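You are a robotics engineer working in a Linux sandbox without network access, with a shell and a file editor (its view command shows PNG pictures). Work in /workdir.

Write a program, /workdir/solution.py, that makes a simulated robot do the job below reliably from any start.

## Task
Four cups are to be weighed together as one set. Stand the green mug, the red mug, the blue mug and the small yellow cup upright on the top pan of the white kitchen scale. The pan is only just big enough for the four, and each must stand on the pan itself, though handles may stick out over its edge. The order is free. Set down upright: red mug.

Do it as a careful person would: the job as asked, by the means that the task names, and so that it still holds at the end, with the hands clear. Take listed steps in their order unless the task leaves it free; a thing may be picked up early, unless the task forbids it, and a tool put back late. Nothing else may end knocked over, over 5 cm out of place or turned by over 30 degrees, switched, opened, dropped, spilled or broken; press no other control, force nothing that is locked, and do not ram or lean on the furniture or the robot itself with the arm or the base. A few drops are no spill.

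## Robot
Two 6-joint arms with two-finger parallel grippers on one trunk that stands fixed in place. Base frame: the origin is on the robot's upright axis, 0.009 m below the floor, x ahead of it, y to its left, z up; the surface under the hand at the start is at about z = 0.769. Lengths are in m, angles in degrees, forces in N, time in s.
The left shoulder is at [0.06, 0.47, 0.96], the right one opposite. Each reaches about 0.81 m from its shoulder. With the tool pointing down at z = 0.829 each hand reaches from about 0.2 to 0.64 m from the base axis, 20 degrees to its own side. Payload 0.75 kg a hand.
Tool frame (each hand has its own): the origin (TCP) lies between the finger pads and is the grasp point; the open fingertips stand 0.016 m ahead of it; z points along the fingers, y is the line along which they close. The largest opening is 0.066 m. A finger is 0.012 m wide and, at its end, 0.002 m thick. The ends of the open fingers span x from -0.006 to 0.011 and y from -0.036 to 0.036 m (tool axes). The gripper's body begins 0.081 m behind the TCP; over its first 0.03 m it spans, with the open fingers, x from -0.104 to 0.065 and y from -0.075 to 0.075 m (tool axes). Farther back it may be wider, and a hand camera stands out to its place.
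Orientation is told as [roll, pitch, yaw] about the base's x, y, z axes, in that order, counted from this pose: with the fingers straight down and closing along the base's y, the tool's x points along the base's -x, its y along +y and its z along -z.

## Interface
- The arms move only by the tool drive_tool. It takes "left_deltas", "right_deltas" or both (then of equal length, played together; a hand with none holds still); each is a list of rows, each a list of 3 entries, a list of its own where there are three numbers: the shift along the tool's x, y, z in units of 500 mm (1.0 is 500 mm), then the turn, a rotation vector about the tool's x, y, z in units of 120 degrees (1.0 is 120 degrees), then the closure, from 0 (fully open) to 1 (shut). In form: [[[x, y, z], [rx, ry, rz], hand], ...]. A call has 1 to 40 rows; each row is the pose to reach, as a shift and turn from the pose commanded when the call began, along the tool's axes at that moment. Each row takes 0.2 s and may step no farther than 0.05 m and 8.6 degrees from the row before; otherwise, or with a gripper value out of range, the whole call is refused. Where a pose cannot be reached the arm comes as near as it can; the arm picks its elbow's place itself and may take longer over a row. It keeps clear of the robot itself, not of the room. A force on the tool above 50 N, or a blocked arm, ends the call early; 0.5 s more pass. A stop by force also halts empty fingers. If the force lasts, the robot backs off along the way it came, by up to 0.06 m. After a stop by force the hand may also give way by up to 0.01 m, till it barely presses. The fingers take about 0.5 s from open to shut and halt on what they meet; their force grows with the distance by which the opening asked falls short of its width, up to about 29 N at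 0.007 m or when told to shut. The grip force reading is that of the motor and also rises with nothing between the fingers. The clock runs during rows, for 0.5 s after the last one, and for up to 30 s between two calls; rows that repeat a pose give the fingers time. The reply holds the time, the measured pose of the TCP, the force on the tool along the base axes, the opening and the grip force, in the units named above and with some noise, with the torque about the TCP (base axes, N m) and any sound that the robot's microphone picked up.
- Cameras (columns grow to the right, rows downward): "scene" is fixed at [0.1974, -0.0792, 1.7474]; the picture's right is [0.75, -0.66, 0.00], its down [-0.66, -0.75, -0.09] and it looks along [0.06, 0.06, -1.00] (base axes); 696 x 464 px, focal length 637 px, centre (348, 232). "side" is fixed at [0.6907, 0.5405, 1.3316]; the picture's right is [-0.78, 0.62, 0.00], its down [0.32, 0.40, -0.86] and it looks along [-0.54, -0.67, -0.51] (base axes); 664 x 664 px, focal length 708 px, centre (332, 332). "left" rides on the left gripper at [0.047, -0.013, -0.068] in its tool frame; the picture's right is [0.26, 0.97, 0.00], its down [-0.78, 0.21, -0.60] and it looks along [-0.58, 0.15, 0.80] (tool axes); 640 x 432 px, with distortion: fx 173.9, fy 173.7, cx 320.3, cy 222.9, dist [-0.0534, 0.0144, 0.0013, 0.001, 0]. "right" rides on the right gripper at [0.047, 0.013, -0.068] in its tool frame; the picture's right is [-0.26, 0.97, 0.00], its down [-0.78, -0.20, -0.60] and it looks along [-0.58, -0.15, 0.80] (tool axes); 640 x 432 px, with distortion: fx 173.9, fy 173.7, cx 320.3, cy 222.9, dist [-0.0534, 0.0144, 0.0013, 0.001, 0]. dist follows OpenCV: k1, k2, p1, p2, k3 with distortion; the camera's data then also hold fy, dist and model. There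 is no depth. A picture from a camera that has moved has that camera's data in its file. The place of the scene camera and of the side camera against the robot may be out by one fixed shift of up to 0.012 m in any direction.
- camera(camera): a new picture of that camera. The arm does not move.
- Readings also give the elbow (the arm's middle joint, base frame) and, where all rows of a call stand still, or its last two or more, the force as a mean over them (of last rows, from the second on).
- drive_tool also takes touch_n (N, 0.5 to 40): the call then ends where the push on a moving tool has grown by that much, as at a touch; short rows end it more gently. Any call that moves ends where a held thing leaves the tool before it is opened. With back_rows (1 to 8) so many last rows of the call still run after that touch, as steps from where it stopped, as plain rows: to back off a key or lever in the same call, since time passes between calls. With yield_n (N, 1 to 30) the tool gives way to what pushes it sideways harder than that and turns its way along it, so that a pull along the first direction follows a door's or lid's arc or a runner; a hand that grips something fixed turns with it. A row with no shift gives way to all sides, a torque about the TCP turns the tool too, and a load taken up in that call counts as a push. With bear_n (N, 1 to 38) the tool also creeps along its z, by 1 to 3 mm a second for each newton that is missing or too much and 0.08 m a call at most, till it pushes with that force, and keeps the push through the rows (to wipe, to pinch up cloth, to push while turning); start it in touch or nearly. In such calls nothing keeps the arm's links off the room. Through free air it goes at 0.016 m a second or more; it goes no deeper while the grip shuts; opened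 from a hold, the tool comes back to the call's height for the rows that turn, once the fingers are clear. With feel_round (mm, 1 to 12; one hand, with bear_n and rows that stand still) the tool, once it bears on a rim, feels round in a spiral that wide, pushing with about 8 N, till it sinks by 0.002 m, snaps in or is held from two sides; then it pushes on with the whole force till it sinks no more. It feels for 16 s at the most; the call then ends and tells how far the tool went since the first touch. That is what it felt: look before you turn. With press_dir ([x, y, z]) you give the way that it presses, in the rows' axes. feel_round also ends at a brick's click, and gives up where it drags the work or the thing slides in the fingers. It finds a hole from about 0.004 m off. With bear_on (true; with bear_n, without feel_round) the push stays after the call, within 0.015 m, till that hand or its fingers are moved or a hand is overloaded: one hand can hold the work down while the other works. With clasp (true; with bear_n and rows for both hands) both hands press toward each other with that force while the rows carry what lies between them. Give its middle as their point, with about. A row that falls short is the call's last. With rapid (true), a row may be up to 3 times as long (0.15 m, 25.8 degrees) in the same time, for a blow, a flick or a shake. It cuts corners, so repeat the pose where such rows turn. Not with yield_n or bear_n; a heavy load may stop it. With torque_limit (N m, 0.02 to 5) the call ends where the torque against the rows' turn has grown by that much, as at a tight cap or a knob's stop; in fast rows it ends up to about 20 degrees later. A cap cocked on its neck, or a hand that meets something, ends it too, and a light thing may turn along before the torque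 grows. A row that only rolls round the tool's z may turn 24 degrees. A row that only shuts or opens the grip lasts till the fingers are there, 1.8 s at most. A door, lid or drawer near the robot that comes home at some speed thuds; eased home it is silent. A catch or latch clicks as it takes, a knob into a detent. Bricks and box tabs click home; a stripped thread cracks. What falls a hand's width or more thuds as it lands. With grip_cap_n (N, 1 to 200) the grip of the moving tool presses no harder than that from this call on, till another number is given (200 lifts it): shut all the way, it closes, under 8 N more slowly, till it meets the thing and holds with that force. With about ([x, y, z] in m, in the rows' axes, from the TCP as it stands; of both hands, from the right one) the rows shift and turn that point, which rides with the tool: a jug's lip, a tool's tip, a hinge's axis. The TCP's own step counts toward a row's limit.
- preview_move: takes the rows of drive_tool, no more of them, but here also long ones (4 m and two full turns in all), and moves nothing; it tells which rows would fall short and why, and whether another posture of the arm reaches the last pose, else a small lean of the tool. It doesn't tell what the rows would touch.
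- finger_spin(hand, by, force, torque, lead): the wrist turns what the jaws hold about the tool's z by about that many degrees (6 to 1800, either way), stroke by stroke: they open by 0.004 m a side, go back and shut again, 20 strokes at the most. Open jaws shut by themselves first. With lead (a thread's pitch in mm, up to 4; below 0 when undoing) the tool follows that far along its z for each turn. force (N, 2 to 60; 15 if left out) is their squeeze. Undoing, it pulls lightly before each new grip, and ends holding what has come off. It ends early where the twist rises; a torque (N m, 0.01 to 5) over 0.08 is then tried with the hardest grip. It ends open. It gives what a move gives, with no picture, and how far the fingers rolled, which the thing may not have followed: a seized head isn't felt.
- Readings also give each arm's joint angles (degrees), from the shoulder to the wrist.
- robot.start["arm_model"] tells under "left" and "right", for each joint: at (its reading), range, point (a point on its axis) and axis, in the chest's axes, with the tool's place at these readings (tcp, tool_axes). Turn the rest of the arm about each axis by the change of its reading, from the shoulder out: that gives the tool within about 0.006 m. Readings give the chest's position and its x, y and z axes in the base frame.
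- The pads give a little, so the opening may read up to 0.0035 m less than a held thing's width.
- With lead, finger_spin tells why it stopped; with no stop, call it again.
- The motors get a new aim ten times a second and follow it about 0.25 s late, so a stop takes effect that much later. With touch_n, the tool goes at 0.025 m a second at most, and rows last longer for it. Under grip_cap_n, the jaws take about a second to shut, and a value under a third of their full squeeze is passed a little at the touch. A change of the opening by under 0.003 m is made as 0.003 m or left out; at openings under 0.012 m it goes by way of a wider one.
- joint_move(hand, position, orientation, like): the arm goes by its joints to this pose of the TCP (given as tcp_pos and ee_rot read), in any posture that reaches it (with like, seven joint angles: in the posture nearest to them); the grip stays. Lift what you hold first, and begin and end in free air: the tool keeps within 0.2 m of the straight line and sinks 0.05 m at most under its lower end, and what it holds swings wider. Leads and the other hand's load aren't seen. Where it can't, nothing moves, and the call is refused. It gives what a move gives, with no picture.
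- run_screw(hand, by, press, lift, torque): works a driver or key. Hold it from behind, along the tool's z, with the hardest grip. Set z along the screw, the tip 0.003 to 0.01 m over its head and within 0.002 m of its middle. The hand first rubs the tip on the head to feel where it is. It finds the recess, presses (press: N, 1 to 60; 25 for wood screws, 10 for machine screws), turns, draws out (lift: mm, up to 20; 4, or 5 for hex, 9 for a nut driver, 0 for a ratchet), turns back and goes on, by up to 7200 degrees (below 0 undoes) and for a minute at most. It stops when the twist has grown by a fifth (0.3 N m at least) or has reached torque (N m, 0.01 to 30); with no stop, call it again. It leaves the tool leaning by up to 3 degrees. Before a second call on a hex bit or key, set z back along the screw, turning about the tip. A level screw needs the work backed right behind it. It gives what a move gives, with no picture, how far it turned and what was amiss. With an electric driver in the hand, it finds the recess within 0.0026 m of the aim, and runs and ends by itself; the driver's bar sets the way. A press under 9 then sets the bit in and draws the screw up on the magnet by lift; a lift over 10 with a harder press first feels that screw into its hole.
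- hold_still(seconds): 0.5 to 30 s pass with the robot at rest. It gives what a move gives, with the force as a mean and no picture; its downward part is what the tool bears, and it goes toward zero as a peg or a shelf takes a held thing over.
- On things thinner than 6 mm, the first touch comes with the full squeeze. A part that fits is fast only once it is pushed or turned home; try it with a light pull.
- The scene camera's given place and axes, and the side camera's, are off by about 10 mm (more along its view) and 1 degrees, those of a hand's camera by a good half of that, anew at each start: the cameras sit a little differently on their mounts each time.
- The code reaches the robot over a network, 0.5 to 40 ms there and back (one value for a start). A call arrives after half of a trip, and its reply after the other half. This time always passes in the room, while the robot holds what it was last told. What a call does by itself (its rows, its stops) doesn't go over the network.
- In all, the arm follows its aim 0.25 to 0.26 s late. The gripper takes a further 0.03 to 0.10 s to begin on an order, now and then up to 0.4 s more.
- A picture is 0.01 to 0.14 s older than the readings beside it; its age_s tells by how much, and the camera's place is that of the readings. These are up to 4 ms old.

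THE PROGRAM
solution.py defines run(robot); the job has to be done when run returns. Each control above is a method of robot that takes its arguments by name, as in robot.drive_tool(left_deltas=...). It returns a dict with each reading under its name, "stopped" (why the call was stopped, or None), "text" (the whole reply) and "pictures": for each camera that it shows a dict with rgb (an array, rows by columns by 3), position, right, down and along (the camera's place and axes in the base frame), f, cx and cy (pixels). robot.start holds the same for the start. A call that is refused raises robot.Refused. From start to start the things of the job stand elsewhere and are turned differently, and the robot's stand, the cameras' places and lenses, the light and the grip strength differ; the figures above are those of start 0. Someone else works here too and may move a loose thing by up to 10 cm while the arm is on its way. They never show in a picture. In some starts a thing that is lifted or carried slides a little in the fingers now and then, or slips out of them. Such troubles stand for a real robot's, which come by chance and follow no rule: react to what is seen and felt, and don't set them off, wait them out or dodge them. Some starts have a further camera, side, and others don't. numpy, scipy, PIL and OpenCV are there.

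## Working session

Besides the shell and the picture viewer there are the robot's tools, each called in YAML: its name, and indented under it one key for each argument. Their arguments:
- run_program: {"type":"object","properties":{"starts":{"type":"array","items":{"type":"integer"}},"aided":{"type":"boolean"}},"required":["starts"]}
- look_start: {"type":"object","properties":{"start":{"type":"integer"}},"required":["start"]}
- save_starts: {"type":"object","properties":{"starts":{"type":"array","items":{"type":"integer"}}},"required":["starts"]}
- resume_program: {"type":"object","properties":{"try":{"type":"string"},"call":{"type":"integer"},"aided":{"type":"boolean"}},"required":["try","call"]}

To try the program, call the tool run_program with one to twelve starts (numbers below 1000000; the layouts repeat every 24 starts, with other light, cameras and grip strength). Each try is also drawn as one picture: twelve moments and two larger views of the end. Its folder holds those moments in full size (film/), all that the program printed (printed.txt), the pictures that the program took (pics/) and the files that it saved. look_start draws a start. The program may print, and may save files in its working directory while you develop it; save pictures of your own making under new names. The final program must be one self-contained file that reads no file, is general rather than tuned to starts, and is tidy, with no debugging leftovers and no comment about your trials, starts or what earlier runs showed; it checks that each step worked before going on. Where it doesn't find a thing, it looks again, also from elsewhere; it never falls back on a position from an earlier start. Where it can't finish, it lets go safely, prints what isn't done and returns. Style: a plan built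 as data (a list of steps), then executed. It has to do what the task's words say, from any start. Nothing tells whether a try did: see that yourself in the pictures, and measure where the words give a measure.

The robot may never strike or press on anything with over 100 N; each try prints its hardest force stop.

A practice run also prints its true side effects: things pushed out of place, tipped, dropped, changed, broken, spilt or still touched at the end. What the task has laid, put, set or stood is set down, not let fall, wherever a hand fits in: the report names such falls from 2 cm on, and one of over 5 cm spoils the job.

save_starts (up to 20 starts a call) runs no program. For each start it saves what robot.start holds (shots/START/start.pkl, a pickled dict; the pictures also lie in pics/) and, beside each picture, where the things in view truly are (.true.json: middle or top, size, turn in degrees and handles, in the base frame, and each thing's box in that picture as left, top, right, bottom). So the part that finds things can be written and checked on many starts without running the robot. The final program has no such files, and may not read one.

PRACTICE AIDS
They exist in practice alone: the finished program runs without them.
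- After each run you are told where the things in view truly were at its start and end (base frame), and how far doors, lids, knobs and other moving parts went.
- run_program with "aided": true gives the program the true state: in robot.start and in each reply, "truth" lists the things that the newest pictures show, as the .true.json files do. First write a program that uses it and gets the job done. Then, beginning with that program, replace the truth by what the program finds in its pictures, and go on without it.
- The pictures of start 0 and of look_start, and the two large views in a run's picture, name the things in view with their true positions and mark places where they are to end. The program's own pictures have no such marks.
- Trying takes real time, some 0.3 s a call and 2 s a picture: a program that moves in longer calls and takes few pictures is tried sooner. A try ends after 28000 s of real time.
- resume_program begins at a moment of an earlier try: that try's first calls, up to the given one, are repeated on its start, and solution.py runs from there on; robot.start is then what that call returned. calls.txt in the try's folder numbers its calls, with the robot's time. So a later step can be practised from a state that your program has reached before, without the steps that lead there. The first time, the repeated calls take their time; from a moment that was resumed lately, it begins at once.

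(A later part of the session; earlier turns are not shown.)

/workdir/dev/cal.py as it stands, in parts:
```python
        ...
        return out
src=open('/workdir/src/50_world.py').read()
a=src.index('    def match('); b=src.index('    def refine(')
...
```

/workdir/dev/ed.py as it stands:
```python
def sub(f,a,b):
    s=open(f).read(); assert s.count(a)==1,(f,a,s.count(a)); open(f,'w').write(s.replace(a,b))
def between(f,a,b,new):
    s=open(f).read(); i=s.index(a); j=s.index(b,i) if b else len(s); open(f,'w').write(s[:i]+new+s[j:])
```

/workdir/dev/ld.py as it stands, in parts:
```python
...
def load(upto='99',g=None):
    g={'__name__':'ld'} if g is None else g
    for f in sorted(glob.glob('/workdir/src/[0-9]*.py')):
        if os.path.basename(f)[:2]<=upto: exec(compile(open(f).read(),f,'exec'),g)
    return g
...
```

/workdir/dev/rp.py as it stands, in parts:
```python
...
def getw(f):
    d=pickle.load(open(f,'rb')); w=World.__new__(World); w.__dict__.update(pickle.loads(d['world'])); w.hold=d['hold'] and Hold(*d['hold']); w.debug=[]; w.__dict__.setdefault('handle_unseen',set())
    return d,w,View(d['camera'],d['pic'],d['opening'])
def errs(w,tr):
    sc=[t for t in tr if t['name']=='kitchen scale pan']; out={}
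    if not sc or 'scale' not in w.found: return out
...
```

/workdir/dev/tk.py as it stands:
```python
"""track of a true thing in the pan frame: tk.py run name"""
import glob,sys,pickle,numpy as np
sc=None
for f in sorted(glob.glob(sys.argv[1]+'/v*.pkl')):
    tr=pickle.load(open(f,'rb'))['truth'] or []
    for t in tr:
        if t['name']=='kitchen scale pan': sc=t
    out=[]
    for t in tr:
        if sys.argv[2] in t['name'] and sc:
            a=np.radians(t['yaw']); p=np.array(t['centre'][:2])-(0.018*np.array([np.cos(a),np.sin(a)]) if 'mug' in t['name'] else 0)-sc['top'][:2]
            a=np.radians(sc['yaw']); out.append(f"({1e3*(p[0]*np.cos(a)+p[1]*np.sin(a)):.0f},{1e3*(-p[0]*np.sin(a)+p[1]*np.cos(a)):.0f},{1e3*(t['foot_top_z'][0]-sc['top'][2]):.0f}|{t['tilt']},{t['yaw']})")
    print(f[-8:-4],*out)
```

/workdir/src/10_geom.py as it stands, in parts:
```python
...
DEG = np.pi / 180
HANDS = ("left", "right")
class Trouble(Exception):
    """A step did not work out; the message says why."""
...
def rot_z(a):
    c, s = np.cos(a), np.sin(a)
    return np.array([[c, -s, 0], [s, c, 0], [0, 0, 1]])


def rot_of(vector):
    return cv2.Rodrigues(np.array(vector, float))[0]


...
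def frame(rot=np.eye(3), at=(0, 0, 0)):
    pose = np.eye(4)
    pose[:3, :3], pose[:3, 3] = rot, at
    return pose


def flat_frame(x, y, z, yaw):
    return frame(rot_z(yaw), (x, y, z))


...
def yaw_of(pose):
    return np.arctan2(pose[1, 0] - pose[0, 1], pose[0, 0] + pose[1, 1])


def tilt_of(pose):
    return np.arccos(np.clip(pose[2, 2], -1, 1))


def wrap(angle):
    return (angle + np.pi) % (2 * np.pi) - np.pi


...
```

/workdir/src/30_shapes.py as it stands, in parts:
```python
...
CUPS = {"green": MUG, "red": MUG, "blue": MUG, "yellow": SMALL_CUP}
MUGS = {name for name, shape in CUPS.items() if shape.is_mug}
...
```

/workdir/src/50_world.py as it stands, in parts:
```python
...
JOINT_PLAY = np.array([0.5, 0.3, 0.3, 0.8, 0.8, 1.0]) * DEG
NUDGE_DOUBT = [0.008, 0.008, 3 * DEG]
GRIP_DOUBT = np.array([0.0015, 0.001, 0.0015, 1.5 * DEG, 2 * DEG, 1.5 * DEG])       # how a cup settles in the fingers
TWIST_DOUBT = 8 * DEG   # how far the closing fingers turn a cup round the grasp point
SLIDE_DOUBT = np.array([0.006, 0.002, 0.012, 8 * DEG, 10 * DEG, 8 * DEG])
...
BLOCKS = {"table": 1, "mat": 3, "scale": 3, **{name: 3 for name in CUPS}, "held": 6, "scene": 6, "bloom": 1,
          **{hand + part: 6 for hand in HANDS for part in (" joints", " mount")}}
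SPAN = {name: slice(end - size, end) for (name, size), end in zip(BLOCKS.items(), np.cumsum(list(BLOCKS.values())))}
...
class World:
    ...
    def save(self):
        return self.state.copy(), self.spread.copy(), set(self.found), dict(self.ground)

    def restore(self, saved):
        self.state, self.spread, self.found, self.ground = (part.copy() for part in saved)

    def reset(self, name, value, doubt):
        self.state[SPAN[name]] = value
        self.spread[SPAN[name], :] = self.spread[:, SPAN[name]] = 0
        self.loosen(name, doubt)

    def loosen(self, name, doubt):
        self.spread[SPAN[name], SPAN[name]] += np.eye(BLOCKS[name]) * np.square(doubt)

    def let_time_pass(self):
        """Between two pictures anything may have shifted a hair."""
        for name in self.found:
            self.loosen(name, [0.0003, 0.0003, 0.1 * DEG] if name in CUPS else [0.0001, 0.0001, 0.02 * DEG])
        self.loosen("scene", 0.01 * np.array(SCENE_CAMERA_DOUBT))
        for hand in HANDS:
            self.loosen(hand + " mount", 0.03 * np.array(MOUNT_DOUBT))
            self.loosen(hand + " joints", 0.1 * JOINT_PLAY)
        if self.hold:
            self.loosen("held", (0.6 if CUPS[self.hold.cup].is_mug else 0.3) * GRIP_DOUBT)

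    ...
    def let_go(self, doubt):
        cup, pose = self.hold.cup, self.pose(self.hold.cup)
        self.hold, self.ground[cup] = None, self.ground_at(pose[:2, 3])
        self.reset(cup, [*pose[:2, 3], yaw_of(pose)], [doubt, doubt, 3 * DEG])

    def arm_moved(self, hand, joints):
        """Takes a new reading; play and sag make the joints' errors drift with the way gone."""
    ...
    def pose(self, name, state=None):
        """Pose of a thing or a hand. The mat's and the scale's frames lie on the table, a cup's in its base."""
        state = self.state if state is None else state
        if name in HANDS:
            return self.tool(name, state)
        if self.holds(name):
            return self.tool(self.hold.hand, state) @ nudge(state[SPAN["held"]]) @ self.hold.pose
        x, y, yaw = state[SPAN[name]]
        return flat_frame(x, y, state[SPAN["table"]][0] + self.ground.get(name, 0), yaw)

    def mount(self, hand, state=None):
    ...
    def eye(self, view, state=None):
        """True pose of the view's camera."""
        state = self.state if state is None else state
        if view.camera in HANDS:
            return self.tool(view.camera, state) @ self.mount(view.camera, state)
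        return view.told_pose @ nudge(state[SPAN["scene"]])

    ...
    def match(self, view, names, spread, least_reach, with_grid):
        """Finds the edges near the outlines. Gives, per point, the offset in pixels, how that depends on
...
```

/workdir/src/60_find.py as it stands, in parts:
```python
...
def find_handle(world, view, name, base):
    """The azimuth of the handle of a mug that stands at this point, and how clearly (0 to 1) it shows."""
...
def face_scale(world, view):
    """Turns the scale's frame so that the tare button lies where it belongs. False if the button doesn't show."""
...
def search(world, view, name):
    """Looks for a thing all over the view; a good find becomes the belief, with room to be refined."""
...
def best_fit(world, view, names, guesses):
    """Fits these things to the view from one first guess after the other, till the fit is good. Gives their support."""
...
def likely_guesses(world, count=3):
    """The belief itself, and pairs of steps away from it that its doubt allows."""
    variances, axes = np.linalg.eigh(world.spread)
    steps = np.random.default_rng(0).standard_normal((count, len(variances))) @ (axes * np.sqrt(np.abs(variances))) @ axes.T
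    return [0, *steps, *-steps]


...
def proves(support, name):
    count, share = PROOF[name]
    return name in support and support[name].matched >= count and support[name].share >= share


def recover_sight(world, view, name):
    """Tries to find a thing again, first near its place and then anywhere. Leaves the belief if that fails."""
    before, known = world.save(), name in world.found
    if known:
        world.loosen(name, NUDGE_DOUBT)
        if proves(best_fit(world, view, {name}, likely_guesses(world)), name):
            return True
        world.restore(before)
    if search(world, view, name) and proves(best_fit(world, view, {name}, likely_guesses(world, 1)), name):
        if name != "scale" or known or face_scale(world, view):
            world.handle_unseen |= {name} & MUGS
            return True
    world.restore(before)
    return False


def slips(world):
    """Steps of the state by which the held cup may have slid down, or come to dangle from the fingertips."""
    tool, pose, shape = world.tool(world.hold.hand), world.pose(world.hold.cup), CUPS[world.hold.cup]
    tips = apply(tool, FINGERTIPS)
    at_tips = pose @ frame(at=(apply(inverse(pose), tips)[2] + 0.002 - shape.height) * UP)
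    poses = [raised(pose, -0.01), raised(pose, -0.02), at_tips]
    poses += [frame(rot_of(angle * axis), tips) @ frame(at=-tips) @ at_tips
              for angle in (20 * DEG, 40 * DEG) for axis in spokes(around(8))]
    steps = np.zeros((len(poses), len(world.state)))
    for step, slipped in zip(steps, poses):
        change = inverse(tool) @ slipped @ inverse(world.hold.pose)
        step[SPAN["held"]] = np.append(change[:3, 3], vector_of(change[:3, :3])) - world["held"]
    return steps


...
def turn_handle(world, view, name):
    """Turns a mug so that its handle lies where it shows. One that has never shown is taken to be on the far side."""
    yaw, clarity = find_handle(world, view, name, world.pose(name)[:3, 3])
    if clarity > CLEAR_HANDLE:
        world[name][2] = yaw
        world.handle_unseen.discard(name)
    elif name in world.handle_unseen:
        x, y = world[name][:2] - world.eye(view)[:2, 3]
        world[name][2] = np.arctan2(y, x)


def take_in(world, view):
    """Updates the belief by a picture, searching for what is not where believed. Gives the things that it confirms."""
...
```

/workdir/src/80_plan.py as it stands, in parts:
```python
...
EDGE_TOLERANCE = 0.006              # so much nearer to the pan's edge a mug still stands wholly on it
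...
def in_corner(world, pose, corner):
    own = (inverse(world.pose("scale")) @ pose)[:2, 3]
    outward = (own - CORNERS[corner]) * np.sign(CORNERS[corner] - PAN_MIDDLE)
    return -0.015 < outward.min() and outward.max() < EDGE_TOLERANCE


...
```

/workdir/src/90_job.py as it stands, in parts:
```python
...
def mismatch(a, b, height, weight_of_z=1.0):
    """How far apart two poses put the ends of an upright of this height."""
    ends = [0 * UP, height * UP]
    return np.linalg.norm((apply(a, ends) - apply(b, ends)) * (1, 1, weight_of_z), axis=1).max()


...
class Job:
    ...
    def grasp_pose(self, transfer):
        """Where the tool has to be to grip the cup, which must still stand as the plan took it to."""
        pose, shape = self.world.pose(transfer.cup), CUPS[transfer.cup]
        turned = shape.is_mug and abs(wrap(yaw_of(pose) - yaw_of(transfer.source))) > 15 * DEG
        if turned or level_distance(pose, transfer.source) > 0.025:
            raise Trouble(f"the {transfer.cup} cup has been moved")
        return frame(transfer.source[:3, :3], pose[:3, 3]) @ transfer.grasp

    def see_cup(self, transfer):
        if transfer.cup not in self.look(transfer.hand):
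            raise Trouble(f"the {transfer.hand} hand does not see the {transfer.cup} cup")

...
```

```bash
cd /workdir && export OMP_NUM_THREADS=1 && cp -r src dev/src_run027 && python3 - <<'E'
import sys; sys.path.insert(0,'dev')
from ed import *
f='src/50_world.py'
sub(f,'NUDGE_DOUBT = [0.008, 0.008, 3 * DEG]\n','NUDGE_DOUBT = [0.008, 0.008, 3 * DEG]\nLEAN_DOUBT = np.array([0.006, 12 * DEG, 12 * DEG])      # rise and tilt of a cup that has its foot on an edge\n')
sub(f,'''          **{hand + part: 6 for hand in HANDS for part in (" joints", " mount")}}''',
'''          **{hand + part: 6 for hand in HANDS for part in (" joints", " mount")}, **{name + " lean": 3 for name in CUPS}}''')
sub(f,'''    def let_time_pass(self):''','''    def stand_upright(self, cup, may_lean=False):
        self.reset(cup + " lean", 0, LEAN_DOUBT if may_lean else 1e-6)

    def let_time_pass(self):''')
sub(f,'''        self.reset(cup, [*pose[:2, 3], yaw_of(pose)], [doubt, doubt, 3 * DEG])
''','''        self.reset(cup, [*pose[:2, 3], yaw_of(pose)], [doubt, doubt, 3 * DEG])
        self.stand_upright(cup)
''')
sub(f,'''        x, y, yaw = state[SPAN[name]]
        return flat_frame(x, y, state[SPAN["table"]][0] + self.ground.get(name, 0), yaw)
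''','''        (x, y, yaw), (table,) = state[SPAN[name]], state[SPAN["table"]]
        if name not in CUPS:
            return flat_frame(x, y, table, yaw)
        (rise, *lean), half = state[SPAN[name + " lean"]], CUPS[name].height / 2
        return frame(rot_of([*lean, 0]), (x, y, table + self.ground[name] + rise + half)) @ flat_frame(0, 0, -half, yaw)
''')
f='src/60_find.py'
between(f,'def recover_sight','def slips','''def recover_sight(world, view, name):
    """Tries to find a thing again: near its place, then anywhere, and a cup also leaning. Else the belief stays."""
    before, known = world.save(), name in world.found
    for may_lean, anywhere in itertools.product(sorted({False, name in CUPS}), sorted({not known, True})):
        if name in CUPS:
            world.stand_upright(name, may_lean)
        world.loosen(name, NUDGE_DOUBT)
        if not anywhere or search(world, view, name):
            support = best_fit(world, view, {name}, likely_guesses(world, 1 if anywhere else 3))
            if proves(support, name) and (name != "scale" or known or face_scale(world, view)):
                if anywhere and name in MUGS:
                    world.handle_unseen.add(name)
                return True
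        world.restore(before)
    return False


''')
sub(f,'find_handle(world, view, name, world.pose(name)[:3, 3])','find_handle(world, view, name, np.append(world[name][:2], world.pose(name)[2, 3]))')
sub('src/80_plan.py','    return -0.015 < outward.min() and outward.max() < EDGE_TOLERANCE','    return -0.015 < outward.min() and outward.max() < EDGE_TOLERANCE and tilt_of(pose) < 6 * DEG')
between('src/90_job.py','        pose, shape = self.world.pose(transfer.cup), CUPS[transfer.cup]\n        turned','    def see_cup','''        pose, shape = self.world.pose(transfer.cup), CUPS[transfer.cup]
        turn = wrap(yaw_of(pose) - yaw_of(transfer.source))
        if mismatch(pose, transfer.source, shape.height, 0.0) > 0.025 or shape.is_mug and abs(turn) > 15 * DEG:
            raise Trouble(f"the {transfer.cup} cup does not stand as it did")
        return pose @ frame(rot_z(-turn)) @ transfer.grasp

''')
sub('dev/rp.py',"w.__dict__.setdefault('handle_unseen',set())\n","""w.__dict__.setdefault('handle_unseen',set())
    n=sum(BLOCKS.values()); m=len(w.state)
    if m<n: S=np.eye(n)*1e-12; S[:m,:m]=w.spread; w.spread=S; w.state=np.append(w.state,np.zeros(n-m))
""")
E
cat > dev/ln.py <<'E'
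"""replay the looks that had a missing thing; tell which now find a leaning cup"""
import sys,re; sys.path.insert(0,'dev')
from rp import *
def one(f):
    d,w,v=getw(f); t=time.time(); conf=take_in(w,v); e=errs(w,d['truth'] or [])
    return f[5:],d['camera'],{c:(round(tilt_of(w.pose(c))/DEG),round(1e3*w[c+' lean'][0]),c in e and (e[c][0].round().tolist(),round(e[c][1]))) for c in CUPS if w.spread[SPAN[c+' lean'],SPAN[c+' lean']].max()>1e-10},w.missing,time.time()-t
fs=[]
for p in sys.argv[1].split(','):
  for t in sorted(glob.glob(p+'/trace.txt')):
    for l in open(t):
        m=re.match(r'  v(\d+) . \[.*?\] miss=[a-z]',l)
        if m: fs.append(t[:-9]+f'v{int(m[1]):03d}.pkl')
from multiprocessing import Pool
R=Pool(2).map(one,fs,4); print(len(R),np.mean([r[-1] for r in R]),max(r[-1] for r in R))
for r in R:
    if r[2]: print(*r[:4])
E
time python3 dev/ln.py 'runs/027*,runs/017*,runs/016*'
```

```text
103 4.492453848274009 13.422422409057617
027_start94/v038.pkl right {'green': (4, -1, ([-3.0, 0.0, 4.0], 0))} set()
027_start96/v027.pkl right {'green': (8, 4, ([-6.0, -5.0, 4.0], 5))} set()
027_start96/v028.pkl right {'green': (7, 4, ([-5.0, -4.0, 4.0], 4))} set()
027_start96/v029.pkl right {'green': (7, 3, ([-4.0, -4.0, 4.0], 4)), 'blue': (23, 6, ([0.0, -1.0, 19.0], 1))} {'yellow'}
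027_start96/v030.pkl right {'blue': (23, 5, ([2.0, -2.0, 18.0], 2))} set()
027_start96/v031.pkl scene {'blue': (25, 3, ([3.0, -3.0, 15.0], 4))} set()
027_start96/v032.pkl scene {'blue': (25, 3, ([3.0, -3.0, 15.0], 4))} set()
027_start96/v034.pkl right {'blue': (21, 6, ([-1.0, -3.0, 19.0], 0))} set()
027_start96/v035.pkl right {'blue': (20, 5, ([-1.0, -1.0, 18.0], -1))} set()
027_start96/v037.pkl right {'blue': (21, 6, ([-1.0, -3.0, 19.0], 0))} set()
027_start96/v038.pkl right {'blue': (21, 5, ([-1.0, -1.0, 18.0], 0))} set()
027_start96/v040.pkl right {'blue': (17, 3, ([-5.0, -2.0, 17.0], -4))} set()
027_start96/v041.pkl right {'blue': (23, 5, ([-0.0, -4.0, 18.0], 2))} set()
027_start96/v043.pkl right {'blue': (18, 3, ([-4.0, -3.0, 17.0], -3))} set()
027_start96/v044.pkl right {'blue': (23, 6, ([-0.0, -3.0, 18.0], 2))} set()
027_start96/v046.pkl right {'blue': (22, 7, ([-1.0, -0.0, 20.0], 1))} set()
027_start96/v047.pkl right {'blue': (21, 7, ([-2.0, -1.0, 20.0], 0))} set()
027_start96/v049.pkl right {'blue': (22, 7, ([-1.0, -1.0, 20.0], 1))} set()
027_start96/v050.pkl right {'blue': (21, 7, ([-1.0, -1.0, 20.0], 0))} set()
027_start96/v069.pkl right {'blue': (20, 4, ([-2.0, -1.0, 18.0], -1))} set()
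027_start96/v070.pkl right {'blue': (20, 4, ([-2.0, -1.0, 18.0], -1))} set()
027_start96/v074.pkl right {'blue': (21, 5, ([-2.0, -2.0, 18.0], 0))} set()
027_start96/v077.pkl right {'blue': (21, 6, ([-1.0, -3.0, 20.0], 0))} set()
027_start96/v078.pkl right {'blue': (20, 6, ([-1.0, -1.0, 19.0], -1))} set()
027_start96/v079.pkl right {'blue': (20, 6, ([-1.0, -1.0, 19.0], -1))} set()
027_start96/v083.pkl right {'blue': (21, 6, ([-1.0, -1.0, 19.0], 0))} set()
027_start96/v084.pkl right {'blue': (21, 6, ([-1.0, -2.0, 19.0], 0))} set()
027_start96/v085.pkl right {'blue': (21, 6, ([-1.0, -2.0, 19.0], 0))} set()
027_start96/v086.pkl right {'blue': (21, 6, ([-1.0, -2.0, 19.0], 0))} set()
027_start96/v087.pkl right {'blue': (21, 6, ([-1.0, -1.0, 19.0], 0))} set()
027_start96/v088.pkl right {'blue': (18, 6, ([-1.0, -2.0, 20.0], -3))} set()
027_start96/v089.pkl right {'blue': (17, 7, ([1.0, -1.0, 22.0], -4))} set()
027_start96/v090.pkl right {'blue': (21, 4, ([-1.0, 1.0, 17.0], 0))} set()
027_start96/v098.pkl left {'blue': (21, 7, ([-1.0, 0.0, 20.0], 0))} set()
027_start96/v099.pkl left {'blue': (21, 6, ([-1.0, 1.0, 19.0], 0))} set()
027_start96/v100.pkl left {'blue': (21, 5, ([-1.0, 0.0, 18.0], 0))} set()
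027_start96/v101.pkl left {'blue': (21, 6, ([-1.0, 0.0, 19.0], 0))} set()
027_start96/v102.pkl left {'blue': (22, 6, ([-1.0, 0.0, 19.0], 1))} set()
027_start96/v103.pkl left {'blue': (21, 5, ([-2.0, -2.0, 18.0], 0))} set()
027_start96/v104.pkl left {'blue': (21, 6, ([-1.0, -1.0, 19.0], 0))} set()
027_start96/v106.pkl right {'blue': (22, 6, ([-0.0, -1.0, 19.0], 1))} set()
027_start96/v107.pkl right {'blue': (22, 6, ([-0.0, -1.0, 19.0], 1))} set()
027_start96/v109.pkl right {'blue': (21, 7, ([-0.0, -1.0, 20.0], 0))} set()
027_start96/v110.pkl right {'blue': (21, 6, ([-0.0, -1.0, 19.0], 0))} set()
027_start96/v112.pkl right {'blue': (17, 5, ([-5.0, -3.0, 20.0], -4))} set()
027_start96/v113.pkl right {'blue': (21, 7, ([-1.0, -2.0, 20.0], 0))} set()
027_start96/v115.pkl right {'blue': (16, 5, ([-5.0, -3.0, 20.0], -5))} set()
027_start96/v116.pkl right {'blue': (21, 7, ([-1.0, -2.0, 20.0], 0))} set()
027_start96/v120.pkl right {'blue': (21, 6, ([-1.0, -1.0, 19.0], 0))} set()
027_start96/v121.pkl right {'blue': (21, 6, ([-1.0, -2.0, 19.0], 0))} set()
027_start97/v039.pkl right {'blue': (4, 3, ([1.0, 0.0, 3.0], -1))} set()
027_start98/v088.pkl left {'green': (6, 1, ([0.0, -0.0, 6.0], 0))} set()
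027_start98/v092.pkl left {'green': (6, 1, ([0.0, -0.0, 6.0], 0))} set()
016_start65/v031.pkl right {'green': (0, 1, ([0.0, 1.0, 0.0], 0))} set()
real	3m57.430s
user	7m39.432s
sys	0m1.460s
```

```bash
cd /workdir && export OMP_NUM_THREADS=1 && python3 - <<'E'
import sys; sys.path.insert(0,'dev')
from ed import *
sub('src/50_world.py','''        self.loosen("scene", 0.01''','''        for name in CUPS:
            self.loosen(name + " lean", 0.5 * np.linalg.norm(self[name + " lean"][1:]) * LEAN_DOUBT)
        self.loosen("scene", 0.01''')
E
dev/build.sh && cat dev/dangle.py >> solution.py
```

```text
1901 solution.py
```

run_program:
  starts: [89,90,91,92,95,96,98,63]
  aided: true

```text
start 89: the program ran to its end; ended at 430 s after 220 calls; force stops 0; side effects: none; picture: runs/028_start89/film.png
truly, at the start (base frame, m): weighing cup middle [0.303, -0.054, 0.785], turned -175.0 degrees; kitchen scale pan top [0.461, -0.07, 0.781], turned 3.0 degrees; rinsing mug middle [0.313, -0.185, 0.807], turned -87.0 degrees; mug middle [0.321, -0.334, 0.807], turned -87.0 degrees; mug middle [0.294, 0.141, 0.807], turned 93.0 degrees; kitchen scale middle [0.462, -0.088, 0.772], turned 3.0 degrees; kitchen scale tare button middle [0.522, -0.171, 0.782], slid to -0.0 (shut 0.0, open 0.002); cutting mat middle [0.596, -0.071, 0.761], turned -87.0 degrees; plastic lump middle [0.621, -0.05, 0.768]; white bowl middle [0.659, 0.058, 0.793], turned -87.0 degrees; green bowl middle [0.644, -0.198, 0.793], turned -87.0 degrees
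truly, at the end (base frame, m): weighing cup middle [0.419, -0.029, 0.806], turned -157.0 degrees; kitchen scale pan top [0.461, -0.07, 0.781], turned 3.0 degrees; rinsing mug middle [0.412, -0.126, 0.828], turned -132.0 degrees; mug middle [0.52, -0.122, 0.828], turned -39.0 degrees; mug middle [0.513, -0.013, 0.828], turned 49.0 degrees; probe thermometer middle [0.572, -0.703, 0.768], turned -87.0 degrees
truly, parts that move: kitchen scale tare button slides from 0 (shut) to 2 (open) mm: -0 at the start, -0 to -0 on the way, -0 at the end; thermometer button slides from 0 (shut) to 2 (open) mm: -0 at the start, -0 to -0 on the way, -0 at the end
green bite 7.9  cup has slid in the fingers v 8 tilt 1 true 2 -> v 14 true 0
red bite 8.1 pose is now the measured one v 19 tilt 0 true 0 -> v 20 true 0
blue bite 7.6 pose is now the measured one v 25 tilt 0 true 5 -> v 26 true 0
anew: the red cup has slid in the fingers
anew: the red cup has slid in the fingers
All four

start 90: the program ran to its end; ended at 1126 s after 368 calls; force stops 1, the hardest at 50 N; side effects: mug tipped; picture: runs/028_start90/film.png
truly, at the start (base frame, m): weighing cup middle [0.303, 0.055, 0.782], turned -91.0 degrees; kitchen scale pan top [0.457, -0.001, 0.778], turned -1.0 degrees; rinsing mug middle [0.299, -0.103, 0.804], turned -91.0 degrees; mug middle [0.295, -0.253, 0.804], turned -91.0 degrees; mug middle [0.308, 0.167, 0.804], turned -91.0 degrees; kitchen scale middle [0.456, -0.019, 0.769], turned -1.0 degrees; kitchen scale tare button middle [0.509, -0.106, 0.779], slid to -0.0 (shut 0.0, open 0.002); white bowl middle [0.664, 0.111, 0.79], turned -91.0 degrees; cutting mat middle [0.591, -0.012, 0.758], turned -91.0 degrees; plastic lump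 middle [0.617, 0.006, 0.765]; green bowl middle [0.628, -0.143, 0.79], turned -91.0 degrees; ceramic tile middle [0.596, -0.412, 0.76], turned -86.0 degrees; ball-ended modelling tool middle [0.679, -0.265, 0.764], turned 17.0 degrees; checked tea towel middle [0.655, 0.41, 0.768], its own corners [[0.543, 0.496, 0.76], [0.54, 0.487, 0.766], [0.535, 0.48, 0.772], [0.554, 0.499, 0.775]], 26% lying open; plastic roller middle [0.773, 0.148, 0.773], turned -100.0 degrees; thermometer button middle [0.518, -0.555, 0.773], slid to -0.0 (shut 0.0, open 0.002)
truly, at the end (base frame, m): weighing cup middle [0.501, 0.039, 0.803], turned -91.0 degrees; kitchen scale pan top [0.457, -0.001, 0.778], turned -1.0 degrees; rinsing mug middle [0.507, -0.054, 0.825], turned -46.0 degrees; mug middle [0.376, -0.261, 0.79], turned -112.0 degrees; mug middle [0.401, 0.05, 0.825], turned 147.0 degrees; thermometer button middle [0.518, -0.555, 0.773], slid to -0.0 (shut 0.0, open 0.002); probe thermometer middle [0.515, -0.64, 0.765], turned -91.0 degrees; heat gun switch middle [0.59, -0.672, 0.819], slid to 0.0 (shut 0.0, open 0.01)
truly, parts that move: kitchen scale tare button slides from 0 (shut) to 2 (open) mm: -0 at the start, -0 to -0 on the way, -0 at the end; thermometer button slides from 0 (shut) to 2 (open) mm: -0 at the start, -0 to -0 on the way, -0 at the end; heat gun switch slides from 0 (shut) to 10 (open) mm: 0 at the start, 0 to 0 on the way, 0 at the end
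END the green cup does not stand as it did
red bite 6.5 pose is now the measured one v 11 tilt 0 true 0 -> v 12 true 89
blue bite 5.3 pose is now the measured one v 19 tilt 0 true 0 -> v 20 true 0
anew: the right hand does not see the red cup
anew: the right hand does not see the red cup
anew: the right hand does not see the red cup
anew: cannot see: red
anew: the right hand does not see the red cup
anew: the right hand does not see the red cup
anew: the right hand does not see the red cup
anew: cannot see: red
anew: ng left the tool; the commanded pose is now the measured one
anew: the green cup does not stand as it did
anew: ng left the tool; the commanded pose is now the measured one
anew: the red cup does not stand as it did
anew: the red cup does not stand as it did
anew:  after the stop); the commanded pose is now the measured one
Not done. Not seen standing on the pan: red

start 91: the program ran to its end; ended at 424 s after 226 calls; force stops 0; side effects: none; picture: runs/028_start91/film.png
truly, at the start (base frame, m): weighing cup middle [0.505, -0.507, 0.787], turned 133.0 degrees; kitchen scale pan top [0.547, -0.692, 0.783], turned -47.0 degrees; rinsing mug middle [0.364, -0.65, 0.809], turned -137.0 degrees; mug middle [0.254, -0.751, 0.809], turned -137.0 degrees; mug middle [0.603, -0.429, 0.809], turned 43.0 degrees
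truly, at the end (base frame, m): weighing cup middle [0.549, -0.633, 0.808], turned 69.0 degrees; kitchen scale pan top [0.547, -0.692, 0.783], turned -47.0 degrees; rinsing mug middle [0.471, -0.687, 0.83], turned 176.0 degrees; mug middle [0.544, -0.768, 0.83], turned -95.0 degrees; mug middle [0.625, -0.695, 0.83], turned -3.0 degrees
truly, parts that move: kitchen scale tare button slides from 0 (shut) to 2 (open) mm: -0 at the start, -0 to -0 on the way, -0 at the end
green bite 8.3 pose is now the measured one v 7 tilt 0 true 2 -> v 8 true 0
red bite 5.6  cup has slid in the fingers v 15 tilt 8 true 8 -> v 21 true 0
blue bite 7.0  cup has slid in the fingers v 30 tilt 2 true 2 -> v 36 true 0
anew: the yellow cup does not stand in its corner
All four

start 92: the program ran to its end; ended at 397 s after 194 calls; force stops 0; side effects: none; picture: runs/028_start92/film.png
truly, at the start (base frame, m): weighing cup middle [0.251, 0.034, 0.778], turned -177.0 degrees; kitchen scale pan top [0.443, 0.04, 0.774], turned 5.0 degrees; rinsing mug middle [0.297, -0.078, 0.8], turned -85.0 degrees; mug middle [0.309, -0.228, 0.8], turned -85.0 degrees; mug middle [0.269, 0.222, 0.8], turned 5.0 degrees; kitchen scale middle [0.444, 0.022, 0.765], turned 5.0 degrees; white bowl middle [0.637, 0.173, 0.786], turned -85.0 degrees; cutting mat middle [0.578, 0.042, 0.754], turned -85.0 degrees; plastic lump middle [0.602, 0.063, 0.761]; kitchen scale tare button middle [0.506, -0.06, 0.775], slid to -0.0 (shut 0.0, open 0.002); checked tea towel middle [0.597, 0.469, 0.764], its own corners [[0.476, 0.543, 0.756], [0.475, 0.533, 0.762], [0.47, 0.526, 0.768], [0.487, 0.547, 0.771]], 26% lying open; plastic roller middle [0.741, 0.221, 0.769], turned -94.0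 degrees; green bowl middle [0.628, -0.084, 0.786], turned -85.0 degrees
truly, at the end (base frame, m): weighing cup middle [0.4, 0.077, 0.799], turned 166.0 degrees; kitchen scale pan top [0.443, 0.04, 0.774], turned 5.0 degrees; rinsing mug middle [0.395, -0.019, 0.821], turned -131.0 degrees; mug middle [0.506, -0.007, 0.821], turned -24.0 degrees; mug middle [0.494, 0.099, 0.821], turned 48.0 degrees; thermometer button middle [0.562, -0.505, 0.769], slid to -0.0 (shut 0.0, open 0.002); probe thermometer middle [0.569, -0.59, 0.761], turned -85.0 degrees; spoon middle [0.541, 0.687, 0.762], turned -4.0 degrees
truly, parts that move: kitchen scale tare button slides from 0 (shut) to 2 (open) mm: -0 at the start, -0 to -0 on the way, -0 at the end; thermometer button slides from 0 (shut) to 2 (open) mm: -0 at the start, -0 to -0 on the way, -0 at the end; heat gun switch slides from 0 (shut) to 10 (open) mm: 0 at the start, 0 to 0 on the way, 0 at the end
green bite 5.2 pose is now the measured one v 10 tilt 0 true 15 -> v 11 true 0
END the red cup does not stand as it did
blue bite 6.9  cup has slid in the fingers v 21 tilt 32 true 32 -> v 27 true 0
All four

start 95: the program ran to its end; ended at 988 s after 315 calls; force stops 0; side effects: rinsing mug tipped; picture: runs/028_start95/film.png
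truly, at the start (base frame, m): weighing cup middle [0.271, 0.084, 0.779], turned -85.0 degrees; kitchen scale pan top [0.43, 0.045, 0.775], turned 5.0 degrees; rinsing mug middle [0.284, -0.073, 0.801], turned -85.0 degrees; mug middle [0.314, -0.221, 0.801], turned -84.0 degrees; mug middle [0.258, 0.251, 0.801], turned 95.0 degrees; kitchen scale middle [0.432, 0.027, 0.766], turned 5.0 degrees; white bowl middle [0.624, 0.178, 0.787], turned -85.0 degrees; plastic lump middle [0.589, 0.069, 0.762]; cutting mat middle [0.565, 0.048, 0.755], turned -85.0 degrees; kitchen scale tare button middle [0.494, -0.054, 0.776], slid to -0.0 (shut 0.0, open 0.002); checked tea towel middle [0.583, 0.474, 0.765], its own corners [[0.462, 0.549, 0.757], [0.461, 0.539, 0.763], [0.456, 0.532, 0.768], [0.473, 0.552, 0.771]], 26% lying open; plastic roller middle [0.728, 0.227, 0.77], turned -94.0 degrees
truly, at the end (base frame, m): weighing cup middle [0.271, 0.084, 0.779], turned -85.0 degrees; kitchen scale pan top [0.43, 0.045, 0.775], turned 5.0 degrees; rinsing mug middle [0.25, -0.115, 0.784], turned -42.0 degrees; mug middle [0.312, -0.214, 0.801], turned -78.0 degrees; mug middle [0.481, 0.102, 0.822], turned 47.0 degrees; thermometer button middle [0.55, -0.499, 0.77], slid to -0.0 (shut 0.0, open 0.002); probe thermometer middle [0.557, -0.584, 0.762], turned -85.0 degrees; heat gun middle [0.636, -0.62, 0.783], turned 95.0 degrees; ceramic tile middle [0.613, -0.349, 0.757], turned -80.0 degrees; sanding block middle [0.773, -0.401, 0.769], turned -103.0 degrees; kettle switch middle [0.859, -0.427, 0.792], turned to 0.0 degrees (shut 0.0, open 14.0); heat gun cord middle [0.849, -0.633, 0.77]; ball-ended modelling tool middle [0.68, -0.193, 0.761], turned 23.0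 degrees; art brush middle [0.827, -0.269, 0.758], turned 11.0 degrees; spoon middle [0.527, 0.692, 0.762], turned -4.0 degrees; kettle middle [0.953, -0.395, 0.867], turned -85.0 degrees
truly, parts that move: kitchen scale tare button slides from 0 (shut) to 2 (open) mm: -0 at the start, -0 to -0 on the way, -0 at the end; thermometer button slides from 0 (shut) to 2 (open) mm: -0 at the start, -0 to -0 on the way, -0 at the end; heat gun switch slides from 0 (shut) to 10 (open) mm: 0 at the start, 0 to 0 on the way, 0 at the end; kettle switch turns from 0 (shut) to 14 (open) degrees: 0 at the start, 0 to 0 on the way, 0 at the end
green bite 7.7  cup has slid in the fingers v 9 tilt 2 true 2 -> v 15 true 0
red bite 6.2  cup has slid in the fingers v 22 tilt 1 true 1 -> v 28 true 0
blue bite 5.3  cup has slid in the fingers v 34 tilt 35 true 35 -> ng left the tool; the commanded pose is now the measured one; v 36 true 89
anew: cannot see: blue
anew: cannot see: blue
anew: cannot see: blue
anew: cannot see: blue
anew: the blue cup does not stand as it did
anew: the blue cup does not stand as it did
anew: d: right hand out of reach, approached as far as the arm can
anew: d: right hand out of reach, approached as far as the arm can
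anew: d: right hand out of reach, approached as far as the arm can
anew: d: right hand out of reach, approached as far as the arm can
anew: d: right hand out of reach, approached as far as the arm can
anew: d: right hand out of reach, approached as far as the arm can
anew: d: right hand out of reach, approached as far as the arm can
anew: d: right hand out of reach, approached as far as the arm can
While letting go: the right arm stopped: right hand out of reach, approached as far as the arm can
Not done. Not seen standing on the pan: blue, red, yellow

start 96: the program ran to its end; ended at 393 s after 202 calls; force stops 0; side effects: none; picture: runs/028_start96/film.png
truly, at the start (base frame, m): weighing cup middle [0.325, -0.025, 0.794], turned 3.0 degrees; kitchen scale pan top [0.487, -0.036, 0.79], turned 5.0 degrees; rinsing mug middle [0.342, -0.155, 0.817], turned -85.0 degrees; mug middle [0.355, -0.304, 0.817], turned -85.0 degrees; mug middle [0.314, 0.17, 0.817], turned 95.0 degrees; kitchen scale middle [0.489, -0.054, 0.781], turned 5.0 degrees; kitchen scale tare button middle [0.551, -0.134, 0.791], slid to -0.0 (shut 0.0, open 0.002); cutting mat middle [0.622, -0.032, 0.771], turned -85.0 degrees; plastic lump middle [0.646, -0.011, 0.777]; white bowl middle [0.681, 0.099, 0.803], turned -85.0 degrees; green bowl middle [0.674, -0.158, 0.803], turned -85.0 degrees
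truly, at the end (base frame, m): weighing cup middle [0.526, 0.01, 0.815], turned 28.0 degrees; kitchen scale pan top [0.487, -0.036, 0.79], turned 5.0 degrees; rinsing mug middle [0.441, -0.097, 0.838], turned -113.0 degrees; mug middle [0.544, -0.087, 0.838], turned -52.0 degrees; mug middle [0.436, 0.019, 0.838], turned 108.0 degrees
truly, parts that move: kitchen scale tare button slides from 0 (shut) to 2 (open) mm: -0 at the start, -0 to -0 on the way, -0 at the end; thermometer button slides from 0 (shut) to 2 (open) mm: -0 at the start, -0 to -0 on the way, -0 at the end
END the left hand does not see the green cup
red bite 5.9  cup has slid in the fingers v 15 tilt 36 true 36 -> ng left the tool; the commanded pose is now the measured one; v 17 true 0
blue bite 8.4  cup has slid in the fingers v 25 tilt 28 true 28 -> v 31 true 0
All four

start 98: the program ran to its end; ended at 395 s after 207 calls; force stops 0; side effects: none; picture: runs/028_start98/film.png
truly, at the start (base frame, m): weighing cup middle [0.279, 0.026, 0.777], turned -83.0 degrees; kitchen scale pan top [0.439, -0.007, 0.773], turned 7.0 degrees; rinsing mug middle [0.268, -0.11, 0.799], turned -82.0 degrees; mug middle [0.316, -0.279, 0.799], turned -83.0 degrees; mug middle [0.253, 0.171, 0.799], turned -173.0 degrees; kitchen scale middle [0.441, -0.024, 0.764], turned 7.0 degrees; kitchen scale tare button middle [0.506, -0.103, 0.774], slid to -0.0 (shut 0.0, open 0.002); cutting mat middle [0.574, 0.002, 0.753], turned -83.0 degrees; white bowl middle [0.628, 0.134, 0.785], turned -83.0 degrees; plastic lump middle [0.597, 0.024, 0.76]; green bowl middle [0.629, -0.122, 0.785], turned -83.0 degrees; checked tea towel middle [0.575, 0.429, 0.763], its own corners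 [[0.452, 0.498, 0.755], [0.451, 0.488, 0.761], [0.446, 0.481, 0.766], [0.462, 0.502, 0.77]], 26% lying open
truly, at the end (base frame, m): weighing cup middle [0.476, 0.04, 0.798], turned -60.0 degrees; kitchen scale pan top [0.439, -0.007, 0.773], turned 7.0 degrees; rinsing mug middle [0.395, -0.069, 0.82], turned -113.0 degrees; mug middle [0.498, -0.053, 0.82], turned -39.0 degrees; mug middle [0.376, 0.038, 0.82], turned 154.0 degrees; slotted spoon middle [0.592, 0.583, 0.763], turned 12.0 degrees; thermometer button middle [0.58, -0.545, 0.768], slid to -0.0 (shut 0.0, open 0.002)
truly, parts that move: kitchen scale tare button slides from 0 (shut) to 2 (open) mm: -0 at the start, -0 to -0 on the way, -0 at the end; thermometer button slides from 0 (shut) to 2 (open) mm: -0 at the start, -0 to -0 on the way, -0 at the end
green bite 7.8  cup has slid in the fingers v 8 tilt 3 true 2 -> v 14 true 5
red bite 5.1  cup has slid in the fingers v 23 tilt 14 true 15 -> v 29 true 0
blue bite 6.6  cup has slid in the fingers v 37 tilt 10 true 10 -> v 43 true 0
All four

start 63: the program ran to its end; ended at 384 s after 201 calls; force stops 0; side effects: none; picture: runs/028_start63/film.png
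truly, at the start (base frame, m): weighing cup middle [0.355, 0.105, 0.792], turned -94.0 degrees; kitchen scale pan top [0.507, 0.043, 0.788], turned -4.0 degrees; rinsing mug middle [0.345, -0.052, 0.814], turned -94.0 degrees; mug middle [0.334, -0.202, 0.814], turned -94.0 degrees; mug middle [0.361, 0.239, 0.814], turned -3.0 degrees; kitchen scale middle [0.505, 0.025, 0.779], turned -4.0 degrees; kitchen scale tare button middle [0.554, -0.065, 0.789], slid to -0.0 (shut 0.0, open 0.002)
truly, at the end (base frame, m): weighing cup middle [0.545, 0.001, 0.813], turned -69.0 degrees; kitchen scale pan top [0.507, 0.043, 0.788], turned -4.0 degrees; rinsing mug middle [0.455, 0.097, 0.835], turned 144.0 degrees; mug middle [0.463, -0.014, 0.835], turned -93.0 degrees; mug middle [0.565, 0.093, 0.835], turned 40.0 degrees; probe thermometer middle [0.538, -0.598, 0.775], turned -94.0 degrees; thermometer button middle [0.544, -0.513, 0.783], slid to -0.0 (shut 0.0, open 0.002); heat gun middle [0.61, -0.646, 0.796], turned 86.0 degrees
truly, parts that move: kitchen scale tare button slides from 0 (shut) to 2 (open) mm: -0 at the start, -0 to -0 on the way, -0 at the end; thermometer button slides from 0 (shut) to 2 (open) mm: -0 at the start, -0 to -0 on the way, -0 at the end; heat gun switch slides from 0 (shut) to 10 (open) mm: 0 at the start, 0 to 0 on the way, 0 at the end
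green bite 7.9  cup has slid in the fingers v 10 tilt 9 true 9 -> v 16 true 0
red bite 6.0  cup has slid in the fingers v 23 tilt 5 true 5 -> v 29 true 0
blue bite 9.1 pose is now the measured one v 34 tilt 0 true 2 -> v 35 true 0
All four
```

```bash
cd /workdir && grep -n -m2 -B5 'TROUBLE.*out of reach' runs/028_start95/trace.txt | cut -c1-330; grep -n -B9 'TROUBLE.*corner' runs/028_start91/trace.txt | grep -v ' mv '| cut -c1-200; python3 dev/tk.py runs/028_start91 cup | sed -n '62,90p' | tr '\n' ' '
```

```text
301-TROUBLE the blue cup does not stand as it did
302-put_aside
303-clear_hands
304-  REPLY None [('right hand out of reach, approached as far as the arm can', 'row 4 (row 4: joint 5 at its end (1 is at the shoulder); short by 0.01 m and 0.0 degrees)')]
305-  mv r n7 dq=[ 0.1 -2.2 -5.6 -0.6  7.8 -1. ] miss=[-0.09, 2.27, 5.44, 0.67, -7.97, 1.04] [  9.3  -2.  -52.2] op=0.0399 t=978.2
306:TROUBLE the right arm stopped: right hand out of reach, approached as far as the arm can
307-put_aside
308-clear_hands
309-  REPLY None [('right hand out of reach, approached as far as the arm can', 'row 4 (row 4: joint 5 at its end (1 is at the shoulder); short by 0.011 m and 0.0 degrees)')]
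310-  mv r n7 dq=[ 0.1 -2.3 -5.4 -0.6  7.7 -1. ] miss=[0.05, 2.89, 6.59, 0.55, -7.54, 0.88] [  4.2  -0.8 -60.4] op=0.0399 t=979.5
311:TROUBLE the right arm stopped: right hand out of reach, approached as far as the arm can
224-  v92 r [m146:0.3 s84:1.0 y61:1.0] miss= dT=[ 0.1 -0.3 -0.1] held=[-0.2  1.   0.3  6.6 -0.2 -1.1] tilt=0.6 sc=[-36.5  46.    4.7] true=[-37.7  46.1   0. ] 1
225-release yellow 2 right 0.0
226-  v93 r [g11:0.0 m96:1.0 s46:1.0 y70:1.0] miss= dT=[-0.9 -2.2 -4.9]
228-  v94 r [b97:0.9 g67:0.9 m222:0.9 r18:1.0 s75:1.0 y90:0.9] miss= dT=[ 0.  -0.3 -0.3]
229-check yellow 2 right 0.0
230-survey
232-  v95 s [b149:0.9 g159:0.6 m437:0.9 r121:0.7 s168:1.0 y90:1.0] miss=
233:TROUBLE the yellow cup does not stand in its corner
v062 (-164,95,-21|0,133.0) v063 (-164,95,-21|0,133.0) v064 (-164,95,-21|0,133.0) v065 (-164,95,-21|0,133.0) v066 (-164,95,-21|0,133.0) v067 (-164,95,-21|0,133.0) v068 (-164,95,-21|0,133.0) v069 (-164,95,-21|0,133.0) v070 (-164,95,-21|0,133.0) v071 (-164,95,-21|0,133.0) v072 (-164,95,-21|0,133.0) v073 (-164,95,-21|0,133.0) v074 (-164,95,-21|0,133.0) v075 (-164,95,-21|0,133.0) v076 (-164,95,-21|0,133.0) v077 (-164,95,-21|0,133.0) v078 (-164,95,-21|0,133.0) v079 (-164,95,-21|0,133.0) v080 (-164,95,-21|0,133.0) v081 (-164,95,-21|0,133.0) v082 (-165,95,-22|4,132.0) v083 (-165,93,24|1,132.0) v084 (-165,93,24|1,132.0) v085 (-135,81,26|0,124.0) v086 (-68,53,26|0,106.0) v087 (-42,42,18|0,102.0) v088 (-43,42,8|1,102.0) v089 (-43,42,0|0,102.0) v090 (-41,44,0|1,102.0) 
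```

```bash
cd /workdir && sed -n '/ v34 /,/ v36 /p' runs/028_start95/trace.txt | cut -c1-220; sed -n '/ v15 /,/ v17 /p' runs/028_start96/trace.txt | cut -c1-220; python3 -c "
import pickle; s=pickle.load(open('shots/102/start.pkl','rb'))
for h in ('left','right'):
    m=s['arm_model'][h]; print([j['range'] for j in m['joints']] if 'joints' in m else m)"
```

```text
  v34 r [b125:0.7 g92:0.9 m159:0.7 s110:0.9 y110:1.0] miss= dT=[ 0.9 -0.3 -0.6] held=[  2.6   6.4  40.4 -17.5  25.4  31.5] tilt=35.5 sc=[-134.5  -57.9   -4. ] true=[-106.5  -54.9  -29. ] 35
TROUBLE the blue cup has slid in the fingers
put_aside
  v35 r [b125:0.7 g93:0.9 m177:0.7 s111:0.9 y110:0.9] miss= dT=[-0.4  0.2  0. ] held=[  3.8   7.   40.6 -17.7  26.2  31.5] tilt=36.1 sc=[-134.8  -59.2   -3.1] true=[-106.6  -55.9  -30. ] 35
  REPLY stopped in row 5 (right hand): the held thing left the tool; the commanded pose is now the measured one [('stopped in row 5 (right hand)', 'the held thing left the tool; the commanded pose is now the measured one
  mv r n38 dq=[ 19.9  -7.5  29.9 -72.4 -17.9  71.6] miss=[-19.67, 6.72, -29.48, 71.83, 17.45, -71.1] [74.3 12.  25.8] op=0.0 t=169.2
TROUBLE the right arm stopped: stopped in row 5 (right hand): the held thing left the tool; the commanded pose is now the measured one
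put_aside
clear_hands
  mv r n5 dq=[ 0.  -2.4 -4.  -0.2  6.4  0.3] miss=[0.17, -0.89, -0.86, -0.13, 0.72, 0.1] [-0.1  2.2 13.1] op=0.0161 t=172.4
  mv r n28 dq=[-87.3 -45.1  25.9  -1.3  36.9   9.6] miss=[0.05, -0.06, -0.12, -0.1, 0.08, -0.01] [-0.1 -0.1  0.9] op=0.0161 t=179.7
  v36 s [b142:0.0 g161:1.0 m292:1.0 r162:0.9 s222:1.0 y110:0.9] miss=b
  v15 r [b67:1.0 m179:0.7 r117:1.0 s49:1.0] miss= dT=[ 0.9 -1.2  1.3] held=[  3.8   6.1  40.2 -15.   27.8  37. ] tilt=35.7 sc=[-120.6 -216.5    0.3] true=[ -95.8 -202.7  -28. ] 36
TROUBLE the red cup has slid in the fingers
put_aside
  v16 r [b66:1.0 m195:0.7 r116:1.0 s50:1.0] miss= dT=[ 0.2 -0.2 -0.2] held=[  3.8   6.1  40.3 -14.9  27.9  37. ] tilt=35.8 sc=[-120.7 -216.6    0.3] true=[ -95.8 -202.7  -28. ] 36
  REPLY stopped in row 9 (right hand): the held thing left the tool; the commanded pose is now the measured one [('stopped in row 9 (right hand)', 'the held thing left the tool; the commanded pose is now the measured one
  mv r n28 dq=[ -1.5 -15.8  33.3  43.4 -36.6 -49.5] miss=[1.45, 12.11, -27.31, -41.78, 29.97, 46.47] [38.  12.4 11.9] op=0.0 t=103.8
TROUBLE the right arm stopped: stopped in row 9 (right hand): the held thing left the tool; the commanded pose is now the measured one
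put_aside
clear_hands
  mv r n6 dq=[ 0.3 -4.5 -3.6 -1.9  7.6  3.3] miss=[0.01, -0.87, -0.17, -0.03, -0.21, 0.26] [1.6 0.8 7.1] op=0.0161 t=107.3
  mv r n25 dq=[-66.  -22.4  -5.7 -14.   38.2  67.7] miss=[-0.07, 0.01, -0.07, -0.1, 0.06, -0.08] [-0.4 -0.6  0.3] op=0.0161 t=114.4
  v17 s [b147:0.9 g160:0.9 m343:1.0 r148:1.0 s234:1.0 y110:1.0] miss=
{'at': [54.29, 28.2, 0.0, 59.53, -0.06, 92.96, 54.2], 'range': [[-175.0, 175.0], [-104.0, 70.0], [0.0, 0.0], [2.0, 178.0], [-175.0, 175.0], [-105.0, 126.0], [-175.0, 175.0]], 'point': [[0.06, 0.47, -0.048], [0.06, 0.47, 0.0], [0.06, 0.47, 0.0], [0.1734, 0.3123, 0.2363], [0.29, 0.15, 0.2442], [0.3483, 0.0689, 0.2481], [0.3477, 0.07, 0.1434]], 'axis': [[0.0, 0.0, -1.0], [0.812, 0.5837, 0.0], [0.0, 0.0, 0.0], [0.812, 0.5837, 0.0], [-0.5832, 0.8114, -0.0396], [0.812, 0.5837, 0.001], [0.0063, -0.0104, 0.9999]], 'slides': [False, False, False, False, False, False, False], 'tcp': [0.3472, 0.0709, 0.0484], 'tool_axes': [[-1.0, 0.0007, 0.0055], [0.0007, 0.9999, 0.0104], [-0.0055, 0.0104, -0.9999]]}
{'at': [38.34, -2.01, 0.0, 94.49, 0.17, 88.06, 38.42], 'range': [[-175.0, 175.0], [-104.0, 70.0], [0.0, 0.0], [2.0, 178.0], [-175.0, 175.0], [-105.0, 126.0], [-175.0, 175.0]], 'point': [[0.06, -0.47, -0.0481], [0.06, -0.47, 0.0], [0.06, -0.47, 0.0], [0.0984, -0.4396, 0.3019], [0.2552, -0.3157, 0.2932], [0.3335, -0.2537, 0.2889], [0.3325, -0.254, 0.1842]], 'axis': [[0.0, 0.0, 1.0], [-0.6203, 0.7843, 0.0], [0.0, 0.0, 0.0], [-0.6203, 0.7843, 0.0], [0.7836, 0.6198, -0.0433], [-0.6202, 0.7844, 0.003], [-0.0093, -0.0035, -1.0]], 'slides': [False, False, False, False, False, False, False], 'tcp': [0.3317, -0.2544, 0.0892], 'tool_axes': [[-1.0, 0.0024, 0.0085], [0.0024, 1.0, -0.0036], [-0.0085, -0.0035, -1.0]]}
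```

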